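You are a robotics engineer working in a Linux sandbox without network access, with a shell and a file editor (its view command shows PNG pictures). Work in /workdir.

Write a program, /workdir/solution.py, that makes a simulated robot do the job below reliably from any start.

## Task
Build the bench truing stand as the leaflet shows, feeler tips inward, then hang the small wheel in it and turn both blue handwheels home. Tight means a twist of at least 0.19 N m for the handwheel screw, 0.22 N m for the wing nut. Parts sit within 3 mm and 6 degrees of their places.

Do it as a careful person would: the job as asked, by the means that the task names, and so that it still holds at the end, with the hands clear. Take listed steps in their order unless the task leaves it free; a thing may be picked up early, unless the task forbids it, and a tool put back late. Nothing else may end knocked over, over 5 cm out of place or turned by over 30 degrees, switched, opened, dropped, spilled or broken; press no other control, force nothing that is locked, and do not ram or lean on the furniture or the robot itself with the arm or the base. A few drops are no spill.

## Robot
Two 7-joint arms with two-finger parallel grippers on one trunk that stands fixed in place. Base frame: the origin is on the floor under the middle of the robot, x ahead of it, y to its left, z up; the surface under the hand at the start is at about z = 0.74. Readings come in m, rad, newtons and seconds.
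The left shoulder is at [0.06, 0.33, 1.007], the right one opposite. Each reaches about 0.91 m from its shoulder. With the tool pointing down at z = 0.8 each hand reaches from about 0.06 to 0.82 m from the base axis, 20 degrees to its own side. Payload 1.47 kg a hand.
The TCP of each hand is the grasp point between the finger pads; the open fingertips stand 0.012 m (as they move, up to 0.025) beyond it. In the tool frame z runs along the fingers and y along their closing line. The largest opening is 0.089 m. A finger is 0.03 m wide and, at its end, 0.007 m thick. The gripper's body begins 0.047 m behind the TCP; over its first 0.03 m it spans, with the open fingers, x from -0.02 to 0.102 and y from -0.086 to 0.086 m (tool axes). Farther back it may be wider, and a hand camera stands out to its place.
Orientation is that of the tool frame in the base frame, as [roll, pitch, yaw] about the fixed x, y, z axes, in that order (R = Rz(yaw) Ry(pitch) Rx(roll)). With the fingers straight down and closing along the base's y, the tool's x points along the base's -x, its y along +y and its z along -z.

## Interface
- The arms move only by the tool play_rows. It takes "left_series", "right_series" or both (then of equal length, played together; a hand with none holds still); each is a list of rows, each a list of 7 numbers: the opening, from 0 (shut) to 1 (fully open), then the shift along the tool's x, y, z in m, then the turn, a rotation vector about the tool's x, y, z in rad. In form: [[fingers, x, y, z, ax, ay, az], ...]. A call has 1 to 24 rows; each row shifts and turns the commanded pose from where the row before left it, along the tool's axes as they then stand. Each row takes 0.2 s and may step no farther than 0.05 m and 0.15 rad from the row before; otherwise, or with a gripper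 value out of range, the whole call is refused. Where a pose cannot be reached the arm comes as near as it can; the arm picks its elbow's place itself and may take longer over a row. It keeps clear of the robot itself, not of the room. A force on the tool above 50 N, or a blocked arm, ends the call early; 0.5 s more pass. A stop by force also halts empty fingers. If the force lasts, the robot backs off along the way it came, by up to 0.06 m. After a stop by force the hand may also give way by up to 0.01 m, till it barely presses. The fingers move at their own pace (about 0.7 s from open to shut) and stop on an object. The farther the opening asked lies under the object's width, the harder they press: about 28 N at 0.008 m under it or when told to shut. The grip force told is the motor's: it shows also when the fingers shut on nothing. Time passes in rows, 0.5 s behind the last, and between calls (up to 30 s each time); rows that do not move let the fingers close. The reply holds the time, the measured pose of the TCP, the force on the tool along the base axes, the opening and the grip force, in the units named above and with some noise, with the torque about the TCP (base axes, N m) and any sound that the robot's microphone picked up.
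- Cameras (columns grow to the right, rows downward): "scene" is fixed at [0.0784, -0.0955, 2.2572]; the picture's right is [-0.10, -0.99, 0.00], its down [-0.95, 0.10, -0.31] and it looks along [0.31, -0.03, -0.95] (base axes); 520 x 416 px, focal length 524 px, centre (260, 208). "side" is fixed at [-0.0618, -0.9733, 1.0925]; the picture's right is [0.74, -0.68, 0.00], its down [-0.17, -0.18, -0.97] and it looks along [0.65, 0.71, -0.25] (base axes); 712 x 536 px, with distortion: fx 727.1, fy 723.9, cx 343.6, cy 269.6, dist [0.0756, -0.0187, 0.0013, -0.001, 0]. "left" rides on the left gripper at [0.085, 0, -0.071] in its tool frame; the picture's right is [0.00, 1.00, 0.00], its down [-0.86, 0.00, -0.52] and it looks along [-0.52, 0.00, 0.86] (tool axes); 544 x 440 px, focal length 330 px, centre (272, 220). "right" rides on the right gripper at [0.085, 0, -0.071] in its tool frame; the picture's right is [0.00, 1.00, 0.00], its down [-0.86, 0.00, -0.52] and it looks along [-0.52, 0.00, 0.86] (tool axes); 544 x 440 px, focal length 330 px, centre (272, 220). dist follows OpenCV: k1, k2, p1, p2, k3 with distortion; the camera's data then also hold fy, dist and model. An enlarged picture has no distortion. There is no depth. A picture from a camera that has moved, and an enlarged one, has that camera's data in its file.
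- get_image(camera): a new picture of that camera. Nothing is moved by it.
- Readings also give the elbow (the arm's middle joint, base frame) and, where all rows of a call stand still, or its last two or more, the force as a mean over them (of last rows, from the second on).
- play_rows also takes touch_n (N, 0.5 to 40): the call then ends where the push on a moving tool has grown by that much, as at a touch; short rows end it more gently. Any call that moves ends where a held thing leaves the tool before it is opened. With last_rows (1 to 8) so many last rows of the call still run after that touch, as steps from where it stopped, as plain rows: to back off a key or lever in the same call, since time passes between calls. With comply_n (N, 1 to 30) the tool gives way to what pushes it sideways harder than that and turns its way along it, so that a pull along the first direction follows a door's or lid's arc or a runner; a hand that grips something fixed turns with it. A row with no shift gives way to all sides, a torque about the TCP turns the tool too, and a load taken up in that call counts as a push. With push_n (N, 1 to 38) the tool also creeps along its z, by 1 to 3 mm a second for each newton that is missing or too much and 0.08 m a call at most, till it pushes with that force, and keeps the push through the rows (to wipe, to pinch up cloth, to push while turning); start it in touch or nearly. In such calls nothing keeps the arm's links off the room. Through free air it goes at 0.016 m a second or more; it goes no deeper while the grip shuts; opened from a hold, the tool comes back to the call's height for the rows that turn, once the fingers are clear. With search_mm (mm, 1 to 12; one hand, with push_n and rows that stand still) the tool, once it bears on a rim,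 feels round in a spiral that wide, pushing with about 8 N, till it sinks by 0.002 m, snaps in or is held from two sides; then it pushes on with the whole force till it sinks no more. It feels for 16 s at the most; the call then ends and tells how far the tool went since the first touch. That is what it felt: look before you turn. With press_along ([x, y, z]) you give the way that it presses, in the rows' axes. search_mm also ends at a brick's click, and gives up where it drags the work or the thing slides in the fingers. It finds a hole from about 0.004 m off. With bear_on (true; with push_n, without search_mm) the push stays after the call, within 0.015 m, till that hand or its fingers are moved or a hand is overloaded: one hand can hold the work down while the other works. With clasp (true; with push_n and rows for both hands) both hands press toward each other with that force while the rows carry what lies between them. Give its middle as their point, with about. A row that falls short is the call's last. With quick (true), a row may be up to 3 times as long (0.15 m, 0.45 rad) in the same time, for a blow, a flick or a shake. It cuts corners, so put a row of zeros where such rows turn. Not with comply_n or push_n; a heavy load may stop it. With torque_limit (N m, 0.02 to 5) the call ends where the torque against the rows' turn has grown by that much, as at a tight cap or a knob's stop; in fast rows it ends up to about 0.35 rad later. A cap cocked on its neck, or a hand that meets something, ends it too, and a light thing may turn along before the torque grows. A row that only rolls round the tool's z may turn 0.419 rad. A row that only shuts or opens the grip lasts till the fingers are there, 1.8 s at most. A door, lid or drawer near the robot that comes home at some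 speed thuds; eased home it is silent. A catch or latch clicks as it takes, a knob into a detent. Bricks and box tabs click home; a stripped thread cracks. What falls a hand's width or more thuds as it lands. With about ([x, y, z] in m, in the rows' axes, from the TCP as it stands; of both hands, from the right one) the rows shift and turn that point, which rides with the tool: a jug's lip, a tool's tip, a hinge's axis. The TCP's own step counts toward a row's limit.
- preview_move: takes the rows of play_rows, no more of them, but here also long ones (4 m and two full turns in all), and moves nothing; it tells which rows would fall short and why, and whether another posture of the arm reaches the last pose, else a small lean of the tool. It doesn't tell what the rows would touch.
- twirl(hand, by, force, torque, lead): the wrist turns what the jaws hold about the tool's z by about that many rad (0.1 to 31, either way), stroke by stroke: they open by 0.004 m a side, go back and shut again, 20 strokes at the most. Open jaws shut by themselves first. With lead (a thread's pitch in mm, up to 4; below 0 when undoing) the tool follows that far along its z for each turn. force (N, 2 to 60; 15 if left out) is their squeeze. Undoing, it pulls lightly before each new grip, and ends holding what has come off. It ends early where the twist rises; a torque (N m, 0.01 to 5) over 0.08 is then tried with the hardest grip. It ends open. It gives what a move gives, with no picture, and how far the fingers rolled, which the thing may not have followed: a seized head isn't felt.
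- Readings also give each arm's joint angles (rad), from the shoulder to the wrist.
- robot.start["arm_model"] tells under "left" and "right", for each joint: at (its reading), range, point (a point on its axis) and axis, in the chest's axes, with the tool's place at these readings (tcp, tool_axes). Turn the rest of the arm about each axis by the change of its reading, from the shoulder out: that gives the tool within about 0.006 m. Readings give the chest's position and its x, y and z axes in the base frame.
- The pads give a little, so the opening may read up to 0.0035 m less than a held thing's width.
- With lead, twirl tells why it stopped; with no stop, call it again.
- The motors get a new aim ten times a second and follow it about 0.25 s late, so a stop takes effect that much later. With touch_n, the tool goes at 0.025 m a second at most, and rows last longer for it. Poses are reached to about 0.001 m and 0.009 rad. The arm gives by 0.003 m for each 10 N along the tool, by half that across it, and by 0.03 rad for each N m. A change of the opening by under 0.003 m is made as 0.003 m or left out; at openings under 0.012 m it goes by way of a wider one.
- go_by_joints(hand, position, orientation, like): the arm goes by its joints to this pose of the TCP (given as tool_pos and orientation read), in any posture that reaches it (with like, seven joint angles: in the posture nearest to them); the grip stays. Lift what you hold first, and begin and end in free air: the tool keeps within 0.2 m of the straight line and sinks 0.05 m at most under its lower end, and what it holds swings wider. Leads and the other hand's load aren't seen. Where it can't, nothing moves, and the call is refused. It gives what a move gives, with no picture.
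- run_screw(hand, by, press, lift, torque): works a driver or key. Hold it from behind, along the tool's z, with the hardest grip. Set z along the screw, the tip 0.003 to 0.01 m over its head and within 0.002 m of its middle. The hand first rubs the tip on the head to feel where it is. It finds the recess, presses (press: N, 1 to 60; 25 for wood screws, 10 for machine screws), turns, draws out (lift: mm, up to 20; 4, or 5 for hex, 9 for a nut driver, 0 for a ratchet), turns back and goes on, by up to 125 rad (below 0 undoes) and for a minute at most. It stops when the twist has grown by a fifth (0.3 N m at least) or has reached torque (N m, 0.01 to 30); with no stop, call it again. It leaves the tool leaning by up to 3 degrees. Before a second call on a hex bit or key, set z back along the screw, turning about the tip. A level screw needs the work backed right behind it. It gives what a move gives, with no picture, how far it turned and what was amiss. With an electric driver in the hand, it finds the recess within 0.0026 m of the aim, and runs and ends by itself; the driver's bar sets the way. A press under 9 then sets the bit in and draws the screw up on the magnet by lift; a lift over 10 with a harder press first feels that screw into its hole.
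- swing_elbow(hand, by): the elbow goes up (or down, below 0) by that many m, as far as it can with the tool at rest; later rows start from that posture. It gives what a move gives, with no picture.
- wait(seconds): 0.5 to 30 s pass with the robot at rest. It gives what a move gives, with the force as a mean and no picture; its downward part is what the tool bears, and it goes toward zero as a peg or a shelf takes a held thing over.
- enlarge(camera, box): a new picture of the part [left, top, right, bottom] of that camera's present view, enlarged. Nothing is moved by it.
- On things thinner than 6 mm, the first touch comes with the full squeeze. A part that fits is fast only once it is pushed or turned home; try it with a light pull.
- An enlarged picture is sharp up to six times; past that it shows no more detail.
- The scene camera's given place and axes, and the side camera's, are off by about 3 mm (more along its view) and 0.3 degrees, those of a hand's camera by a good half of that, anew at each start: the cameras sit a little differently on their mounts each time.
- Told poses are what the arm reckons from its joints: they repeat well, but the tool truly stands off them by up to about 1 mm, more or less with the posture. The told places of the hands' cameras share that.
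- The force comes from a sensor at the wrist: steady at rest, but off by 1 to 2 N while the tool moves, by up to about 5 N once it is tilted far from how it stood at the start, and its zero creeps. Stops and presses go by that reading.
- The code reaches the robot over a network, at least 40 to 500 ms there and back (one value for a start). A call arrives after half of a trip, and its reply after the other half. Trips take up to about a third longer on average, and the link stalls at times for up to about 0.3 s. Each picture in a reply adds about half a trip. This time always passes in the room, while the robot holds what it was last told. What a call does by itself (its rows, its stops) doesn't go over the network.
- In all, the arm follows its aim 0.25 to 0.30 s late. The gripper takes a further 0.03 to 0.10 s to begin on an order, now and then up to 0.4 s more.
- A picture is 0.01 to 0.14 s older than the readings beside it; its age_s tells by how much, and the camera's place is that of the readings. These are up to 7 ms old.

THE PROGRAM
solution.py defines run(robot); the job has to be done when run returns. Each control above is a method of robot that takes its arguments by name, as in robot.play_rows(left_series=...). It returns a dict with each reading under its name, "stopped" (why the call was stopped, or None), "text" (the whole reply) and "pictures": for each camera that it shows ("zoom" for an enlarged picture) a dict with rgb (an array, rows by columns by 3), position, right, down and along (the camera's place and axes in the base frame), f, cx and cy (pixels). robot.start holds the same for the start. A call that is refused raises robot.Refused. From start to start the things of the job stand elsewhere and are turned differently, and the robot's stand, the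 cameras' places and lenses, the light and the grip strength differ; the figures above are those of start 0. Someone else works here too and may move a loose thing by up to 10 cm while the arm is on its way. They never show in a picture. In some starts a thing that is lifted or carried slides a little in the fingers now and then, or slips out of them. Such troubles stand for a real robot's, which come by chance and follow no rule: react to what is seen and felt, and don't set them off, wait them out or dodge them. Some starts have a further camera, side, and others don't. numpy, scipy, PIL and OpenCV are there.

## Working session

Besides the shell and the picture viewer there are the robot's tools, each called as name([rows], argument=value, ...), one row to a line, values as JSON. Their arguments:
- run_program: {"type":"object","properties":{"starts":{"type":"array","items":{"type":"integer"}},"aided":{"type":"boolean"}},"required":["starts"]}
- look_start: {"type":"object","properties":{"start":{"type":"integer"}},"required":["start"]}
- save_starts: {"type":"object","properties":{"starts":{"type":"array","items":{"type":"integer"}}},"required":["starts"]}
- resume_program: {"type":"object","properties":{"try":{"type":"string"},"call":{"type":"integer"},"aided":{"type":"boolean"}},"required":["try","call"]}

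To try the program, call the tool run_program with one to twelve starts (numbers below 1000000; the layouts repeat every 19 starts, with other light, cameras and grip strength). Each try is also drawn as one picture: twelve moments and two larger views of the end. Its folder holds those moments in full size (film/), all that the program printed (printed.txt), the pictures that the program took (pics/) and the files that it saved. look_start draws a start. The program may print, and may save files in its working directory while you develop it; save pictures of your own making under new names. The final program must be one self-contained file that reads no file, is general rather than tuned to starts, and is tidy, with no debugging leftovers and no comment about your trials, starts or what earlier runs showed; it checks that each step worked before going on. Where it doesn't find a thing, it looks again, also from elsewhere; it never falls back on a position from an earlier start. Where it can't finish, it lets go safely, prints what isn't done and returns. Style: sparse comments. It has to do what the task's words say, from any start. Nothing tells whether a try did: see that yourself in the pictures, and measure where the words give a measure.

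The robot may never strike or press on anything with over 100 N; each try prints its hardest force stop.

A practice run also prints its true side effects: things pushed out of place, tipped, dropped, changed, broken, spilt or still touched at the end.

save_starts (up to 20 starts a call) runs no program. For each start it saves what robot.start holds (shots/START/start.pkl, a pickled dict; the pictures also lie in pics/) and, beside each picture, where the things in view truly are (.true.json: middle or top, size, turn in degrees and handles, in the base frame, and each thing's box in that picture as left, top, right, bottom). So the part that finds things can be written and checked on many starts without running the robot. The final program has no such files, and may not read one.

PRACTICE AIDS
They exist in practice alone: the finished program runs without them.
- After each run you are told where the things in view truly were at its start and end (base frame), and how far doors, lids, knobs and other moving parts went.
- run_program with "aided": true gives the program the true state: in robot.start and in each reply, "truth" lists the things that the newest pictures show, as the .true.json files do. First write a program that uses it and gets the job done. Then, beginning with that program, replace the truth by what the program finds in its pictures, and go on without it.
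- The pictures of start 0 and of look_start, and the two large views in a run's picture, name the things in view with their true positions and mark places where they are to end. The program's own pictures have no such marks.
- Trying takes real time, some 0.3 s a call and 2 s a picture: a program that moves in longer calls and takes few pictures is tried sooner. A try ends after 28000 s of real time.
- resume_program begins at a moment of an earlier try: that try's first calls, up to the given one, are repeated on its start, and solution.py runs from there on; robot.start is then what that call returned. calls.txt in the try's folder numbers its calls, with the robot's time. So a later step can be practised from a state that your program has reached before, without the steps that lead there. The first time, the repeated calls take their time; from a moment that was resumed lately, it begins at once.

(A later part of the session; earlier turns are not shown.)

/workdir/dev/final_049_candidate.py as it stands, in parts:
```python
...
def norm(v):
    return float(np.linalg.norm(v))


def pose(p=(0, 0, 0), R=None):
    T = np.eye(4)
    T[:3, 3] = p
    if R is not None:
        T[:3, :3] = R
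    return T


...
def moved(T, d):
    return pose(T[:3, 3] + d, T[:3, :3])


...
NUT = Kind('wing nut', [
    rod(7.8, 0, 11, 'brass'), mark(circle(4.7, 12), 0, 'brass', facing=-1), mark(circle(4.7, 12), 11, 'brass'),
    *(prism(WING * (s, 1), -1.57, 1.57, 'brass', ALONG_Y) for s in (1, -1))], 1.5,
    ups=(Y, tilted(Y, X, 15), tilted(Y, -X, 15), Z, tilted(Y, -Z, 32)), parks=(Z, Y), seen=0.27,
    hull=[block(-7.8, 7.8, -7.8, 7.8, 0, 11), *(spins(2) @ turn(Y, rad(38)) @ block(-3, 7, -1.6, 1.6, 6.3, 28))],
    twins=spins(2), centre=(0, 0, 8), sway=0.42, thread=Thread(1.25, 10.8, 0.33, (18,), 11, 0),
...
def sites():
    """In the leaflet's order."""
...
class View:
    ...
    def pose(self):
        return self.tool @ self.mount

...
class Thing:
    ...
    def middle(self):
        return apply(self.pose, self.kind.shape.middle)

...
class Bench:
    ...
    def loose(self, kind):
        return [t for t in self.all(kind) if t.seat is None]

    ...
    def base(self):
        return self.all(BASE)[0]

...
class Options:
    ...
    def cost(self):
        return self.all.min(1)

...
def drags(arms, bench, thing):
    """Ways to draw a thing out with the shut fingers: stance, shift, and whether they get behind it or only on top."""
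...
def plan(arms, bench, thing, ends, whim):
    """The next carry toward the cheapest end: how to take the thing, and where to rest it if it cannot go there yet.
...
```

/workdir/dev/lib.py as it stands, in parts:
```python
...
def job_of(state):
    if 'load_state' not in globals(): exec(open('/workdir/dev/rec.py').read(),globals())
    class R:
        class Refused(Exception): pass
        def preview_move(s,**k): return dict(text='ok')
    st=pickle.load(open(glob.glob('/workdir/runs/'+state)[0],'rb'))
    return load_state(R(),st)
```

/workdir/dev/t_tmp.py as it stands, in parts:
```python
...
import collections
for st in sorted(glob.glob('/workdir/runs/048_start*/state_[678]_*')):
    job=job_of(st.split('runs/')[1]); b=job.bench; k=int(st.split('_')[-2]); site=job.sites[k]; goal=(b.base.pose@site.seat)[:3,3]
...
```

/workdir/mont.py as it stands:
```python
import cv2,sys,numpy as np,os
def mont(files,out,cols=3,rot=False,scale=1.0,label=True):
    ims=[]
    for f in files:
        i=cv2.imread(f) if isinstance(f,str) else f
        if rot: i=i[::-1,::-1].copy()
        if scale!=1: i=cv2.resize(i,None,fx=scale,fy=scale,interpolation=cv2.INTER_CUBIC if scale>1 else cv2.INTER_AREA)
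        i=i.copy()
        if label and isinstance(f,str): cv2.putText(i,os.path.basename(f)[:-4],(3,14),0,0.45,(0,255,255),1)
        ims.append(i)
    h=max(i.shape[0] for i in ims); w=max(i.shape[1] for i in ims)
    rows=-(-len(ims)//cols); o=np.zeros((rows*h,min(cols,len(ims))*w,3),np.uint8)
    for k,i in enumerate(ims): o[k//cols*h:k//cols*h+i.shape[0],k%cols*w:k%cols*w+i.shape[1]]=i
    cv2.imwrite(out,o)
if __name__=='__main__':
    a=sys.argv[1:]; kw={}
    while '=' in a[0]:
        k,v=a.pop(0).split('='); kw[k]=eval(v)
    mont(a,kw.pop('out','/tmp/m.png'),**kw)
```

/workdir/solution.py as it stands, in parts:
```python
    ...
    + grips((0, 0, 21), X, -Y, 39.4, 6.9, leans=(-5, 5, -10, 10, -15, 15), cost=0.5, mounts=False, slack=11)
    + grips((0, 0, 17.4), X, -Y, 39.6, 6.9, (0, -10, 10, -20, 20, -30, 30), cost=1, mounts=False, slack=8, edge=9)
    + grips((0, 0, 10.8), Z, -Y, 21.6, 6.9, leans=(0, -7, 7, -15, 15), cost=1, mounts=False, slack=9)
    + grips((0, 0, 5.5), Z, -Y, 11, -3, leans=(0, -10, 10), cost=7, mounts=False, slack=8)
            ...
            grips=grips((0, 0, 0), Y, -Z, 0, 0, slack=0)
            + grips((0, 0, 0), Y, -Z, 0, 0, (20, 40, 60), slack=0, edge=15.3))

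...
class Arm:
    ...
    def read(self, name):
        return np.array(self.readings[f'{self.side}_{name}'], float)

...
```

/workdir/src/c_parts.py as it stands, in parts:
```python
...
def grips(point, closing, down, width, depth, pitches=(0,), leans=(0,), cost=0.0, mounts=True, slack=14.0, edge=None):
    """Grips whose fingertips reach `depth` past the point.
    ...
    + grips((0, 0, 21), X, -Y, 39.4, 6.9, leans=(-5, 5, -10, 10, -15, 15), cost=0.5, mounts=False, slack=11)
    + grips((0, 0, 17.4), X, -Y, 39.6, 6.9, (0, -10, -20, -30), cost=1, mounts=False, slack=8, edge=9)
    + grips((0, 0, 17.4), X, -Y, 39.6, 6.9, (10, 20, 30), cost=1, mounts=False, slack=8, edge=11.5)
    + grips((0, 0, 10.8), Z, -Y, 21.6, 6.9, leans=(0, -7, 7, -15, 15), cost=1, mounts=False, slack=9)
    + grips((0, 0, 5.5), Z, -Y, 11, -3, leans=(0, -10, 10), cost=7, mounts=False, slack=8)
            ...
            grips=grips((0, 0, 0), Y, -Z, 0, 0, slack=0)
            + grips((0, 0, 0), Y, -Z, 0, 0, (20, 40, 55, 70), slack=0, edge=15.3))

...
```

```bash
cd /workdir && cp dev/final_047.py solution.py; ./lg 050:145 300 700 150
```

```text
307 resumed 561.10 561.10; === site 7; plan wing nut right 26 False; 
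313 relocate wing nut 0.01 (0.1 2.4 0) 4.38 ERR (-16.9 -48.1 -0.1); searched 0.01 (0.1 2.4 0) ERR (-16.9 -48.1 -0.1); 
334 review base 0.70 (); review tray 0.86 (); review wheel 0.51 (); review handwheel 0.60 [((436 -272 774))]; review handwheel 0.58 (); review wing nut 0.00 [((833 -291 748))]; plan wing nut right 69 False; 
338 relocate wing nut 0.75 (-0.3 -2 0) 1.30 ERR (1.2 -0.7 -0.1); 
344 gripped wing nut 18.40 (-0.7 -0.1 0.1) (0.5 -0.2 0.9); 
346 plan wing nut right 28 False; 
349 relocate wing nut 0.08 (-1.1 -3.6 -0) 13.28 ERR (1.7 -8.7 -0.1); searched 0.74 (-2.3 6.1 -0) ERR (0.6 0.3 -0.2); plan wing nut right 28 False; 
351 relocate wing nut 0.76 (0.2 0.3 0) 0.04 ERR (0.8 0.6 -0.2); 
360 gripped wing nut 23.60 (-0.8 0.3 0.5) (-0.7 0 2.2); 
362 plan wing nut right 28 False; 
364 relocate wing nut 0.01 (-0.5 -1.2 0) 2.82 ERR (-7.6 10.6 -0.1); searched 0.67 (7.8 -7.9 0) ERR (0.7 -0.6 -0.2); plan wing nut right 56 False; 
367 relocate wing nut 0.76 (-0 0.5 0) 0.36 ERR (0.7 -0.2 -0.1); 
378 row 1 (right hand): the held thing left the tool; gripped wing nut 18.40 (-1 -0.3 0.2) (-0.6 -1.1 1.8); 
389 drag True False (-47.6 27.5 0) (-0.3 0.5 0.4); 
394 seek wing nut (790 -268 748) [(((788 -282 748)), ((0.3 1 -0)))]; plan wing nut right 26 False; 
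397 relocate wing nut 0.70 (-0.1 -1.1 -0.1) 0.52 ERR (-2 -3.3 -0.2); 
409 gripped wing nut 23.60 (0.6 -0.2 0.5) (-0.2 -0.5 2.7); 
411 plan wing nut right 48 False; 
414 relocate wing nut 0.08 (1.4 3.5 0.1) 6.28 ERR (-15.9 -17.8 -3.1); searched 0.53 (11.1 9.4 -7.8) ERR (0.4 -0.3 -0.2); 
422 drag True False (-47.6 27.5 0) (-0.2 -0.6 0.3); 
424 TROUBLE the wing nut cannot be taken; === site trouble; 
429 seek wing nut (757 -237 751) [(((765 -241 751)), ((0 -0 1)))]; plan wing nut right 0 True; 
434 relocate wing nut 0.58 (0.8 0.5 0) 0.80 ERR (2 -0.1 -0.2); 
443 gripped wing nut 4.00 (0.2 -0.4 0.2) (0.3 0.2 0.5); 
447 held 1.49 1.39 (0.3 0.2 -0) (-0 0 0.2); stand 0.53 (-2.2 0.2 0.4) -0.91; aim (-2.5 0.2 1.1) ERR (1.9 -0.6 1) B (1 -0.9 1.4); 
449 held 1.47 1.40 (0.1 -0 -0) (-0 0 -0); stand 0.61 (-0.1 0.2 0.4) 0.02; aim (-0.2 0.1 0) ERR (1.3 -0.4 0.6) B (0.8 -0.7 1.4); 
456 started (0.6 1.6 -3) (0.5 1.9 4.2) 0.04; 
500 === site 8; plan wing nut right 3 False; back off 40 (0 -0 1) 4.00; 
504 relocate wing nut 0.67 (-1.4 0.3 0) 0.08 ERR (3.9 -3.4 -0.1); 
516 gripped wing nut 40.00 (1.3 0.5 -0.5) (0.3 0.4 0.4); 
523 held 1.10 1.03 (-1.5 0 -0) (0.1 0.3 -1.4); 
526 set down False (5.2 4.8 4.5 4) (0 -0.5 -2.3) (-1 -0.3 0.1) ERR (2.3 -0.6 -2.4); 
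529 relocate wing nut 0.38 (-1.8 -0.3 -0) 1.79 ERR (1.9 0.1 0.3); searched 0.48 (-2.8 0.1 -0) ERR (0.8 0.5 0.3); plan wing nut left 0 True; 
537 relocate wing nut 0.55 (-1.6 -0.1 0) 1.06 ERR (-0.8 0.4 0.3); 
546 gripped wing nut 4.00 (0.9 0.1 0.8) (-0.4 -0.5 0.5); 
550 held 1.49 1.42 (0.4 -0.3 0) (0 0.1 -0.3); stand 0.82 (-2.9 0 -0.7) 0.35; aim (-2.9 -0.4 -1.1) ERR (-0.9 0.1 0.7) B (-2.1 -0.1 0.3); 
552 held 1.49 1.41 (0 -0 0) (0 0.1 -0); stand 0.81 (0.1 -0.1 -0.5) -0.22; aim (0.1 -0.1 0.3) ERR (-0.4 0 0.3) B (-2 -0.5 0.5); 
562 started (0.1 0.1 -2.7) (-1.3 0.3 3.5) 0.03; 
606 === site 9; 
```

```bash
cd /workdir && sed -n 345,432p src/i_job.py; cat dev/t_picks.py | head -40; grep -n "def grips" -B12 -A22 src/c_parts.py
```

```text
                arm.feel(-Z, 4, 4)
        else:
            arm.move(moved(tool, (SLIDE + 4) * Z), 12)
            arm.touch(moved(tool, 5 * Z), 3, 4)
        met = arm.touch(moved(arm.aim, ((tool - arm.aim)[2, 3] - 2.5) * Z), 2.5, 1.2)
        note('set down', met, free, (arm.pose - tool)[:3, 3], arm.force, show=(view, [(kind.shape, thing.pose)]))
        self.release(put)
        thing.pose = place
        thing.known = self.relocate(arm, thing)

    def put_aside(self, arm):
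        """Sets the held thing down wherever its present seat in the fingers allows."""
        thing, kind = arm.held, arm.held.kind
        grip, hanging = Grip(inv(arm.grip), arm.width, 0, 0, False, 10), kind.resting((arm.pose @ arm.grip)[2, :3])
        for rests, drop in itertools.product((kind.parks, [hanging]), (0, 4, 12)):
            places = np.array([thing.home, *rest_places(self.bench, thing, rests)])
            puts = Options(arm, kind, displaced(places, drop * Z), self.bench.hull(thing), kind.lift * Z,
                           sway=kind.sway, grips=[grip])
            if kind is WASHER:  # it may have swung, and would miss anything but the flat board
                puts.all[np.abs(places[:, 2, 3] - TABLE - 20) > 1.5] = np.inf
            n = puts.cost[:, 0].argmin()
            if np.isfinite(puts.cost[n, 0]):
                return self.set_down(thing, puts.stance(n, 0), places[n])
        raise Trouble(f'there is no place to set the {kind.name} down')


# ---------------------------------------------------------------- the job

TRIES = 10


class Job(Handling):
    """Fills the sites one after another."""

    def __init__(self, robot):
        super().__init__(robot)
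        self.sites, self.failures = sites(), 0

    @property
    def whim(self):
        """How much costlier a way may be than the best, so that a new try differs from those that failed."""
        return 3 * max(self.failures - 1, 0)

    def ends(self, site, thing):
        """Each arm's options for holding the thing at the site."""
        B, kind = self.bench.base.pose, site.kind
        if kind is NUT:
            return [Spin(arm, kind, B @ site.seat, self.bench.hull(thing)) for arm in self.arms]
        way, use = (site.entry + 10 + SLIDE * site.axis[2]) * B[:3, :3] @ site.axis, [g.mounts for g in kind.grips]
        ends = [Options(arm, kind, [B @ site.seat], self.bench.hull(thing), way, use) for arm in self.arms]
        for options in ends:
            sight = apply(B @ site.seat, site.focus) - (options.tools @ MOUNT)[..., :3, 3]
            options.all += 3 * (1 - np.abs(sight @ unit(way)) / np.linalg.norm(sight, axis=-1)) * site.axis[2]
        return ends

    def choose(self, site):
        """The thing to fetch for a site, the options for mounting it, and the next carry; None to look again."""
        kind, bench, goal = site.kind, self.bench, (self.bench.base.pose @ site.seat)[:3, 3]
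        if not bench.loose(kind):
            bench.things.append(Thing(kind, pose(goal)))
            bench.things[-1].known = False
        for thing in bench.loose(kind):
            if not thing.known:
                self.seek(thing)
        for thing in sorted(bench.loose(kind), key=lambda t: norm(t.middle - goal) + 500 * t.at_home):
            ends = self.ends(site, thing)
            carry = plan(self.arms, bench, thing, np.array([o.cost[0] for o in ends]), self.whim)
            if (not carry or len(thing.missed) > 2) and (kind is NUT or not thing.at_home) and self.drag(thing):
                return None
            if carry:
                return thing, ends, *carry
        for thing in bench.loose(kind):
            thing.known = False
        bench.bumps = []
        raise Trouble(f'no hand can bring the {kind.name} to its place')

    def fetch(self, site):
        """Takes a thing in a grip that suits the site; gives the stance for mounting it."""
        for thing, ends, take, put, place in filter(None, (self.choose(site) for _ in range(10))):
            note('plan', thing.kind.name, take.arm.side, thing.kind.grips.index(take.grip), put is None)
            if self.pick(thing, take):
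                if put is None:
                    return ends[self.arms.index(take.arm)].stance(0, thing.kind.grips.index(take.grip))
                self.set_down(thing, put, place)
        raise Trouble(f'the {site.kind.name} cannot be taken')

    def line_up(self, site, arm, seat, height):
        """Brings the held thing before its site by sight; gives the tool's pose with the thing at its seat."""
import re,glob,sys,collections
R=collections.defaultdict(list)
for f in sorted(sum([glob.glob('/workdir/runs/%s_start*/log.txt'%a) for a in sys.argv[1:]],[])):
    g=None
    for l in open(f):
        m=re.match(r'\[(\d+) \d+s\] plan (.*) (left|right) (\d+)',l)
        if m: g=(m[2],int(m[4])//2*2) ; k=m[2]
        m=re.match(r'\[(\d+) \d+s\] gripped wing nut (\S+)',l)
        if m: R[g].append('%.0f'%float(m[2]))
        if 'has left the fingers' in l and g and g[0]=='wing nut' and R[g]: R[g][-1]+='!'
for g in sorted(R): print(g[1],dict(collections.Counter(R[g])))
46-    """The tool's pose in the frame of a thing. Only one that `mounts` it suits its place on the stand."""
47-
48-    def __init__(self, at, width, depth, cost, mounts, slack, cornered=False):
49-        self.pose, self.width, self.depth, self.cost, self.mounts, self.slack = at, width, depth, cost, mounts, slack
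50-        self.cornered = cornered
51-
52-
53-# `twist` is aimed for, `strokes` count in steps of ten degrees, the open hand draws back by `clear` between strokes,
54-# and a thing that is not yet on its thread may tilt about its point at `pivot`.
55-Thread = namedtuple('Thread', 'lead travel twist strokes clear pivot')
56-
57-
58:def grips(point, closing, down, width, depth, pitches=(0,), leans=(0,), cost=0.0, mounts=True, slack=14.0, edge=None):
59-    """Grips whose fingertips reach `depth` past the point.
60-
61-    With `edge`, the point lies that far off the pads' middle, and it is their lowest corner that reaches so deep.
62-    """
63-    out = []
64-    for pitch, lean, y in itertools.product(rad(pitches), rad(leans), (closing, -closing)):
65-        z = apply(turn(closing, pitch), down)
66-        at = frame(point, z, np.cross(y, z)) @ turn(X, lean)
67-        aside, reach = 0.0, depth
68-        if edge is not None:
69-            aside = -edge * (np.sign(np.dot(at[:3, 0], down)) if pitch else np.dot(y, closing))
70-            reach = (depth - (15.3 - edge) * abs(np.sin(pitch))) / np.cos(pitch)
71-        at = at @ shift(aside, 0, reach - tip(width))
72-        out.append(Grip(at, width, depth, cost + 4 * abs(lean), mounts, slack, edge is not None))
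73-    return out
74-
75-
76-def tilted(a, b, degrees):
77-    return a * np.cos(rad(degrees)) + b * np.sin(rad(degrees))
78-
79-
80-def spins(n):
```

```bash
cd /workdir/dev && cat > t_corner.py <<'EOF'
import re,glob,sys,collections,pickle
# cornered nut picks: where the nut lay (tool pos at the grip call), result
rows=[]
for f in sorted(sum([glob.glob('/workdir/runs/%s_start*/log.txt'%a) for a in sys.argv[1:]],[])):
    try: calls={c['n']:c for c in pickle.load(open(f.replace('log.txt','calls.pkl'),'rb'))}
    except Exception: calls={}
    g=None; back=None
    for l in open(f):
        m=re.match(r'\[\d+ \d+s\] stock \[.*?\] (\S+)',l)
        if m: back=float(m[1])
        m=re.match(r'\[(\d+) \d+s\] plan (.*) (left|right) (\d+)',l)
        if m: g=(m[2],m[3],int(m[4]))
        m=re.match(r'\[(\d+) \d+s\] gripped wing nut (\S+)',l)
        if m and g and g[2]>=16:
            c=calls.get(int(m[1])); p=c['rd'].get(g[1]+'_tool_pos') if c else None
            rows.append((f.split('/')[-2],int(m[1]),g[2],float(m[2]),None if p is None else (round(p[0]*1000),round(p[1]*1000)),back))
for r in rows:
    if r[4] and r[4][0]>730 or r[3]<30 and r[2]<30: print(*r)
print(len(rows))
EOF
python3 t_corner.py 04[0-8] 03[7-9]; grep -n "def find_back" -A22 ../src/g_bench.py
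```

```text
037_start46 334 28 29.6 (684, -365) 751.8
037_start46 349 29 29.9 (698, -368) 751.8
037_start47 316 30 21.6 (732, -201) 838.76
037_start48 281 28 40.0 (806, -290) 892.9
037_start48 379 28 40.0 (781, -354) 892.9
037_start50 346 28 29.2 (804, -400) 890.07
037_start50 363 28 29.6 (806, -404) 890.07
037_start50 378 56 25.2 (825, -406) 890.07
037_start50 408 28 30.4 (828, -413) 890.07
037_start50 422 28 29.6 (830, -404) 890.07
037_start50 435 29 29.6 (832, -406) 890.07
037_start53 288 66 34.7 (788, -314) 890.02
037_start57 299 28 40.0 (773, -423) 887.9
038_start61 624 29 24.1 (364, -40) 787.87
038_start65 299 28 23.2 (678, -364) 752.13
038_start69 319 28 40.0 (804, -340) 890.91
038_start76 283 28 40.2 (773, -422) 892.03
039_start85 355 30 21.5 (732, -202) 838.0
039_start86 311 28 23.6 (808, -290) 895.05
039_start86 328 68 18.0 (819, -283) 895.05
039_start86 399 65 28.0 (793, -425) 895.05
039_start86 419 51 34.8 (795, -439) 895.05
039_start86 583 69 33.2 (793, -286) 895.05
039_start91 289 67 34.8 (788, -315) 892.97
041_start103 372 28 23.9 (678, -363) 753.73
041_start104 287 30 21.7 (732, -198) 838.89
041_start104 410 29 23.4 (507, -386) 838.89
041_start107 334 28 40.0 (804, -342) 892.73
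041_start95 304 28 40.0 (772, -424) 888.56
048_start141 232 28 23.2 (679, -363) 753.16
048_start145 350 28 23.6 (822, -292) 897.43
127
185:    def find_back(self, views):
186-        """The bench's back edge: the first long line across the pictures behind the farthest thing."""
187-        least = max([t.pose[0, 3] + (185 if t.kind is LEAFLET else 55) for t in self.things] + [720])
188-        xs, ys = least + np.arange(-16, 120, 2.0), np.arange(-600, 500, 5.0)
189-        points, steps = np.dstack([*np.meshgrid(xs, ys), np.full((len(ys), len(xs)), TABLE)]), []
190-        for view in views:
191-            uv = view.project(points)
192-            shown = (view.inside(uv, 2) * sample(open_part(view, self.shapes(), 'paper'), uv) > 0.9).all(1)
193-            light = np.log(sample(view.image, uv)[shown].sum(2) + 20)
194-            steps += list(np.abs(light[:, 3:] - light[:, :-3]))
195-        lines = np.flatnonzero(np.median(steps, 0) > 0.08) if len(steps) > 30 else []
196-        self.back = max(least, xs[lines[0]]) if len(lines) else least
197-
198-    def find_leaflet(self, views):
199-        """It leans somewhere behind the base, about square to the bench."""
200-        (x, y, _), old = self.base.middle, self.all(LEAFLET)
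201-        guesses = [shift(x + u, y + v, TABLE) for u in range(110, 220, 25) for v in range(-105, 106, 35)]
202-        fits = [self.refine(LEAFLET, T, views, *old, first=20) for T in guesses + [t.pose for t in old]]
203-        support, T = self.refine(LEAFLET, max(fits, key=lambda c: c[0])[1], views, *old, first=10)
204-        if support > LEAFLET.seen:
205-            self.things = [t for t in self.things if t not in old] + [Thing(LEAFLET, T)]
206-
207-    def find_large(self, views):
```

```bash
cd /workdir && for f in runs/0{37,38,39,41,42,43,44,45,46,48,50}_start*/log.txt; do [ -f $f ] && grep -q "] drag " $f && { echo "== $f"; grep -E "\] (drag|tow|seek wing)" $f | sed -E 's/ +/ /g; s/array//g' | cut -c1-130 | grep -A1 -E "drag|tow" | grep -v '^--'; }; done 2>/dev/null | head -120
```

```text
== runs/037_start46/log.txt
[363 724s] drag [-27.5 47.63 0. ] [ 0.21 0.53 -1.63]
== runs/037_start50/log.txt
[391 727s] drag [-27.5 47.63 0. ] [ 0.75 0.09 -1.95]
[397 738s] seek wing nut [ 805. -358. 748.] [(([ 832., -406., 748.]), ([-0.26, 0.97, -0. ]))]
== runs/038_start61/log.txt
[407 742s] drag [47.63 27.5 0. ] [ 0.16 0.15 -0.83]
[413 755s] seek wing nut [421. 343. 748.] [(([379., 320., 747.]), ([-0. , 0.85, -0.53]))]
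[431 793s] drag [47.63 27.5 0. ] [-0.2 0.13 -2.26]
[441 812s] seek wing nut [428. 347. 747.] [(([378., 319., 747.]), ([-0. , 0.85, -0.53]))]
[469 868s] drag [47.63 27.5 0. ] [-0.56 0.72 -0.95]
[475 879s] seek wing nut [414. 343. 748.] [(([368., 315., 748.]), ([ 0.26, 0.97, -0. ]))]
[486 900s] drag [-55. 0. 0.] [ 0.81 0.11 -1.07]
[500 922s] seek wing nut [310. 315. 748.] [(([367., 317., 748.]), ([0.26, 0.97, 0. ]))]
[510 944s] drag [-55. 0. 0.] [ 0.46 -0.17 -1.15]
[517 958s] seek wing nut [310. 316. 748.] [(([365., 318., 748.]), ([0.26, 0.97, 0. ]))]
[557 1034s] drag [47.63 27.5 0. ] [ 0.48 0.16 -1.18]
[564 1048s] seek wing nut [420. 350. 748.] [(([380., 331., 747.]), ([-0. , 0.85, -0.53]))]
[574 1065s] drag [47.63 27.5 0. ] [-0.31 0.65 0. ]
[585 1085s] seek wing nut [428. 355. 747.] [(([396., 339., 747.]), ([ 0. , 0.85, -0.53]))]
== runs/038_start65/log.txt
[623 1116s] drag [-47.63 -27.5 0. ] [ 0.58 -0.01 -0.26]
== runs/039_start86/log.txt
[342 566s] drag [-21.65 -12.5 0. ] [ 0.52 -0.04 -1.57]
[355 583s] drag [-21.65 -12.5 0. ] [0.52 0.17 1.4 ]
[369 600s] drag [-47.63 -27.5 0. ] [-1.61 0.36 5.23]
[375 611s] seek wing nut [ 770. -300. 738.] [(([ 771., -413., 747.]), ([-0. , 0.85, -0.53]))]
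[384 626s] drag [ 21.65 -12.5 0. ] [-0.3 0.62 -1.59]
[399 652s] tow [ -0. -55. 0.]
[568 973s] drag [-21.65 -12.5 0. ] [ 0.5 -0.03 -1.89]
== runs/041_start104/log.txt
[423 799s] drag False True [ -0. -55. 0.] [ 0.1 -0.3 3.2]
[428 810s] seek wing nut [ 499. -415. 751.] [(([ 501., -386., 751.]), ([0., 0., 1.]))]
== runs/041_start107/log.txt
[245 470s] drag False True [-55. 0. 0.] [ 0.86 0.06 -1.33]
[251 484s] seek wing nut [387. 71. 751.] [(([391., 71., 751.]), ([-0., 0., 1.]))]
== runs/041_start109/log.txt
[171 322s] drag False True [-27.5 -47.63 0. ] [ 0.4 -0.49 -1.32]
== runs/042_start108/log.txt
[196 352s] drag False True [ 0. 25. 0.] [ 0.17 0.11 -0.85]
== runs/048_start141/log.txt
[266 513s] drag False True [-47.63 27.5 0. ] [-2.28 -1.21 -1.71]
[273 528s] seek wing nut [ 691. -319. 748.] [(([ 684., -322., 748.]), ([-0.26, 0.97, -0. ]))]
[538 1098s] drag False True [ -0. -55. 0.] [-0.14 5.12 13.21]
[543 1105s] seek wing nut [ 403. -204. 750.] [(([ 396., -156., 751.]), ([0., 0., 1.]))]
[551 1122s] drag False True [-27.5 -47.63 0. ] [ 0.09 -0.19 14.9 ]
[559 1136s] seek wing nut [ 368. -204. 751.] []
[577 1181s] drag False True [-27.5 -47.63 0. ] [ 0.54 -0.43 2.41]
[583 1194s] seek wing nut [ 370. -196. 757.] [(([ 371., -163., 748.]), ([0.26, 0.97, 0. ]))]
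[756 1541s] drag False True [-47.63 -27.5 0. ] [-0.8 -1.72 -0.09]
[781 1596s] drag True False [ 0. 25. 0.] [ 0.14 0.19 -0.14]
[795 1625s] drag True False [ -0. -55. 0.] [-0.52 0.57 0.64]
[809 1651s] drag True False [-25. 0. 0.] [ 0.05 0.22 -0.22]
[819 1673s] drag True False [ -0. -25. 0.] [-0.24 -0.7 -0.06]
[839 1713s] drag True False [ -0. -55. 0.] [-0.36 0.68 0.69]
[855 1747s] drag True False [ 0. 25. 0.] [ 0.07 -0.56 -0.46]
[879 1792s] drag False True [ -0. -55. 0.] [-0.4 -0.54 10.58]
[893 1820s] drag False True [ -0. -55. 0.] [ 0.4 -2.79 5.91]
[920 1872s] drag False True [ 0. 25. 0.] [-1.54 -0.13 -1.88]
[935 1902s] drag False True [-12.5 21.65 0. ] [-2.39 2.02 0.01]
[950 1934s] drag True False [ -0. -25. 0.] [0.46 0.09 0.24]
[967 1965s] drag True False [ -0. -25. 0.] [-0.44 -0.5 0.21]
[987 2005s] drag True False [ -0. -55. 0.] [-1.61 -0.67 0.04]
[998 2029s] drag True False [ 0. 25. 0.] [-0.23 -0.34 0.51]
[1013 2062s] drag True False [-21.65 12.5 0. ] [ 0.1 -0.91 0.25]
[1030 2097s] drag True False [-27.5 47.63 0. ] [-0.4 0.11 -0.34]
== runs/048_start145/log.txt
[366 681s] drag False True [-55. 0. 0.] [-2.31 1.46 -0.17]
[372 693s] seek wing nut [ 820. -289. 748.] [(([ 878., -294., 747.]), ([-0. , 0.85, -0.53]))]
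[381 712s] drag False False [-55. 0. 0.] [-1.23 -0.51 -5.74]
[386 724s] seek wing nut [ 823. -294. 747.] [(([ 885., -290., 747.]), ([ 0. , 0.85, -0.53]))]
== runs/050_start145/log.txt
[389 717s] drag True False [-47.63 27.5 0. ] [-0.28 0.48 0.39]
[394 727s] seek wing nut [ 790. -268. 748.] [(([ 788., -282., 748.]), ([ 0.26, 0.97, -0. ]))]
[422 782s] drag True False [-47.63 27.5 0. ] [-0.19 -0.56 0.3 ]
[429 793s] seek wing nut [ 757. -237. 751.] [(([ 765., -241., 751.]), ([ 0., -0., 1.]))]
```

```bash
cd /workdir && cp dev/src_bak_046/c_parts.py /tmp/c46.py; python3 - <<'EOF'
import re
p='/workdir/src/c_parts.py'; s=open(p).read()
old='''    + grips((0, 0, 17.4), X, -Y, 39.6, 6.9, (0, -10, -20, -30), cost=1, mounts=False, slack=8, edge=9)
    + grips((0, 0, 17.4), X, -Y, 39.6, 6.9, (10, 20, 30), cost=1, mounts=False, slack=8, edge=11.5)
'''
new='''    + grips((0, 0, 17.4), X, -Y, 39.6, 6.9, (0, -10, 10, -20, 20, -30, 30), cost=1, mounts=False, slack=8, edge=9)
'''
assert old in s; s=s.replace(old,new)
s=s.replace("(20, 40, 55, 70), slack=0","(20, 40, 60), slack=0")
open(p,'w').write(s)
EOF
python3 final.py >/dev/null; cmp solution.py dev/final_047.py && echo "src == final_047"; cat dev/lib.py; nproc
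```

```text
src == final_047
import sys,glob,pickle,json,time
sys.path.insert(0,'/workdir'); sys.path.insert(0,'/workdir/dev')
for f in sorted(glob.glob('/workdir/src/[a-z]_*.py')): exec(compile(open(f).read(),f,'exec'))
from mont import mont
np.set_printoptions(precision=2,suppress=True,linewidth=170)
def tool_of(rd,h): return pose(1000*np.array(rd[h+'_tool_pos']),Rotation.from_euler('xyz',rd[h+'_orientation']).as_matrix())
def load_shots(run):
    run=glob.glob(f'/workdir/runs/{run}*')[0]
    S=pickle.load(open(run+'/shots.pkl','rb'))
    fs=[f for f in sorted(glob.glob(run+'/pics/*.png'),key=lambda f:int(f.split('/')[-1].split('_')[0])) if not f.split('/')[-1].startswith('000_')]
    fs=fs[len(fs)-len(S):] if len(fs)>=len(S) else fs
    for s,f in zip(S,fs): s['pic']['rgb']=cv2.imread(f)[:,:,::-1].copy(); s['file']=f
    return S
def view_of(s,mount=MOUNT,white=(1,1,1)): return View(s['pic'],s['cam'],mount,white,1000*s['rd'][s['cam']+'_finger_gap'])
def overlay(view,items,others=(),k=1,gamma=0.8):
    im=(255*np.clip(view.image/255,0,1)**gamma).astype(np.uint8)[:,:,::-1]
    im=cv2.resize(im,None,fx=k,fy=k,interpolation=cv2.INTER_CUBIC)
    for sh,T in items:
        i,o=visible_edges(sh,T,view,[x for x in list(items)+list(others) if x[1] is not T]+view.blocks)
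        for (u,v),oo in zip(view.project(apply(T,sh.points[i])),o):
            cv2.circle(im,(int((u*k-.5)*8),int((v*k-.5)*8)),7,(255,0,255) if oo else (255,255,0),-1,cv2.LINE_AA,3)
    return im

def calibrated(S,n=7):
    W={h:white_of([s['pic'] for s in S[:n] if s['cam']==h]) for h in('left','right')}
    m=adjust([],[view_of(s,MOUNT,W[s['cam']]) for s in S[:n]],dict(left=MOUNT,right=MOUNT))
    return {h:(m[h],W[h]) for h in W}
def truth_of(start):
    from show_truth import truth
    return truth(start%19)
def job_of(state):
    if 'load_state' not in globals(): exec(open('/workdir/dev/rec.py').read(),globals())
    class R:
        class Refused(Exception): pass
        def preview_move(s,**k): return dict(text='ok')
    st=pickle.load(open(glob.glob('/workdir/runs/'+state)[0],'rb'))
    return load_state(R(),st)
2
```

```bash
cd /workdir/dev && cat > t_pre.py <<'EOF'
from lib import *
import os
seen=set()
for d in sorted(glob.glob('/workdir/runs/048_start*')+glob.glob('/workdir/runs/041_start*'))[int(sys.argv[1])::2]:
    name=d.split('/')[-1]; lay=int(name.split('start')[1])%19
    for k in (6,7,8):
        fs=glob.glob(d+'/state_%d_*'%k)
        if not fs: continue
        try: job=job_of(name+'/state_%d_*'%k)
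        except Exception as e: print(name,k,'ERR',e); continue
        site=job.sites[k]; b=job.bench; goal=(b.base.pose@site.seat)[:3,3]
        if site.kind is not NUT: continue
        thing=sorted(b.loose(NUT),key=lambda t:norm(t.middle-goal)+500*t.at_home)[0]
        if b.back-thing.middle[0]>130: continue
        ends=np.array([o.cost[0] for o in job.ends(site,thing)])
        c=plan(job.arms,b,thing,ends,0)
        line=f'{name} lay {lay} site {k} nut {thing.middle.round()} back {b.back:.0f} '
        if not c: line+='none'
        else: line+=f'grip {NUT.grips.index(c[0].grip)} cornered {c[0].grip.cornered}'
        if not c or c[0].grip.cornered:
            dr=next(drags(job.arms,b,thing),None)
            if dr:
                line+=f' | drag {dr[1].round()} behind {dr[2]}'
                thing.pose=moved(thing.pose,dr[1]*0.85); c=plan(job.arms,b,thing,ends,0)
                line+=' -> '+('none' if not c else f'grip {NUT.grips.index(c[0].grip)} {c[0].grip.cornered}')
            else: line+=' | no drag'
        print(line,flush=True)
EOF
(OMP_NUM_THREADS=1 timeout 560 python3 t_pre.py 0 > /tmp/p0.txt 2>&1 & OMP_NUM_THREADS=1 timeout 560 python3 t_pre.py 1 > /tmp/p1.txt 2>&1; wait); cat /tmp/p0.txt /tmp/p1.txt | cut -c1-190
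```

```text
041_start100 lay 5 site 7 nut [ 688. -314.  748.] back 786 grip 2 cornered False
041_start103 lay 8 site 7 nut [ 688. -362.  748.] back 754 grip 28 cornered True | drag [ 0. 55.  0.] behind True -> grip 28 True
041_start111 lay 16 site 8 nut [ 715. -366.  748.] back 789 grip 50 cornered True | drag [-28. -48.   0.] behind True -> grip 28 True
041_start95 lay 0 site 7 nut [ 777. -416.  748.] back 889 grip 28 cornered True | drag [-48.  27.   0.] behind True -> grip 28 True
048_start118 lay 4 site 7 nut [ 671. -242.  748.] back 787 grip 2 cornered False
048_start135 lay 2 site 8 nut [ 724. -324.  748.] back 837 grip 3 cornered False
048_start145 lay 12 site 7 nut [ 815. -340.  748.] back 897 grip 28 cornered True | drag [-28. -48.   0.] behind True -> grip 28 True
048_start145 lay 12 site 8 nut [ 885. -290.  747.] back 897 none | no drag
048_start149 lay 16 site 8 nut [ 714. -367.  748.] back 788 grip 50 cornered True | drag [ 0. 55.  0.] behind True -> grip 47 True
041_start102 lay 7 site 7 nut [ 713. -449.  748.] back 794 grip 3 cornered False
041_start102 lay 7 site 8 nut [ 686. -504.  748.] back 794 grip 29 cornered True | drag [ 0. 25.  0.] behind True -> grip 29 True
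041_start104 lay 9 site 7 nut [ 732. -199.  748.] back 839 grip 30 cornered False
041_start107 lay 12 site 7 nut [ 812. -342.  748.] back 893 grip 28 cornered True | drag [-22.  12.   0.] behind True -> grip 24 True
041_start109 lay 14 site 6 nut [ 609. -263.  748.] back 738 grip 49 cornered True | drag [-55.   0.   0.] behind True -> grip 53 True
041_start97 lay 2 site 8 nut [ 724. -324.  748.] back 837 grip 3 cornered False
048_start131 lay 17 site 6 nut [ 686. -311.  748.] back 788 grip 20 cornered True | drag [ 0. 25.  0.] behind True -> grip 31 False
048_start140 lay 7 site 7 nut [ 712. -450.  748.] back 787 grip 66 cornered True | drag [-12.  22.   0.] behind True -> grip 3 False
048_start140 lay 7 site 8 nut [ 685. -504.  748.] back 787 grip 29 cornered True | drag [ 0. 55.  0.] behind True -> grip 29 True
```

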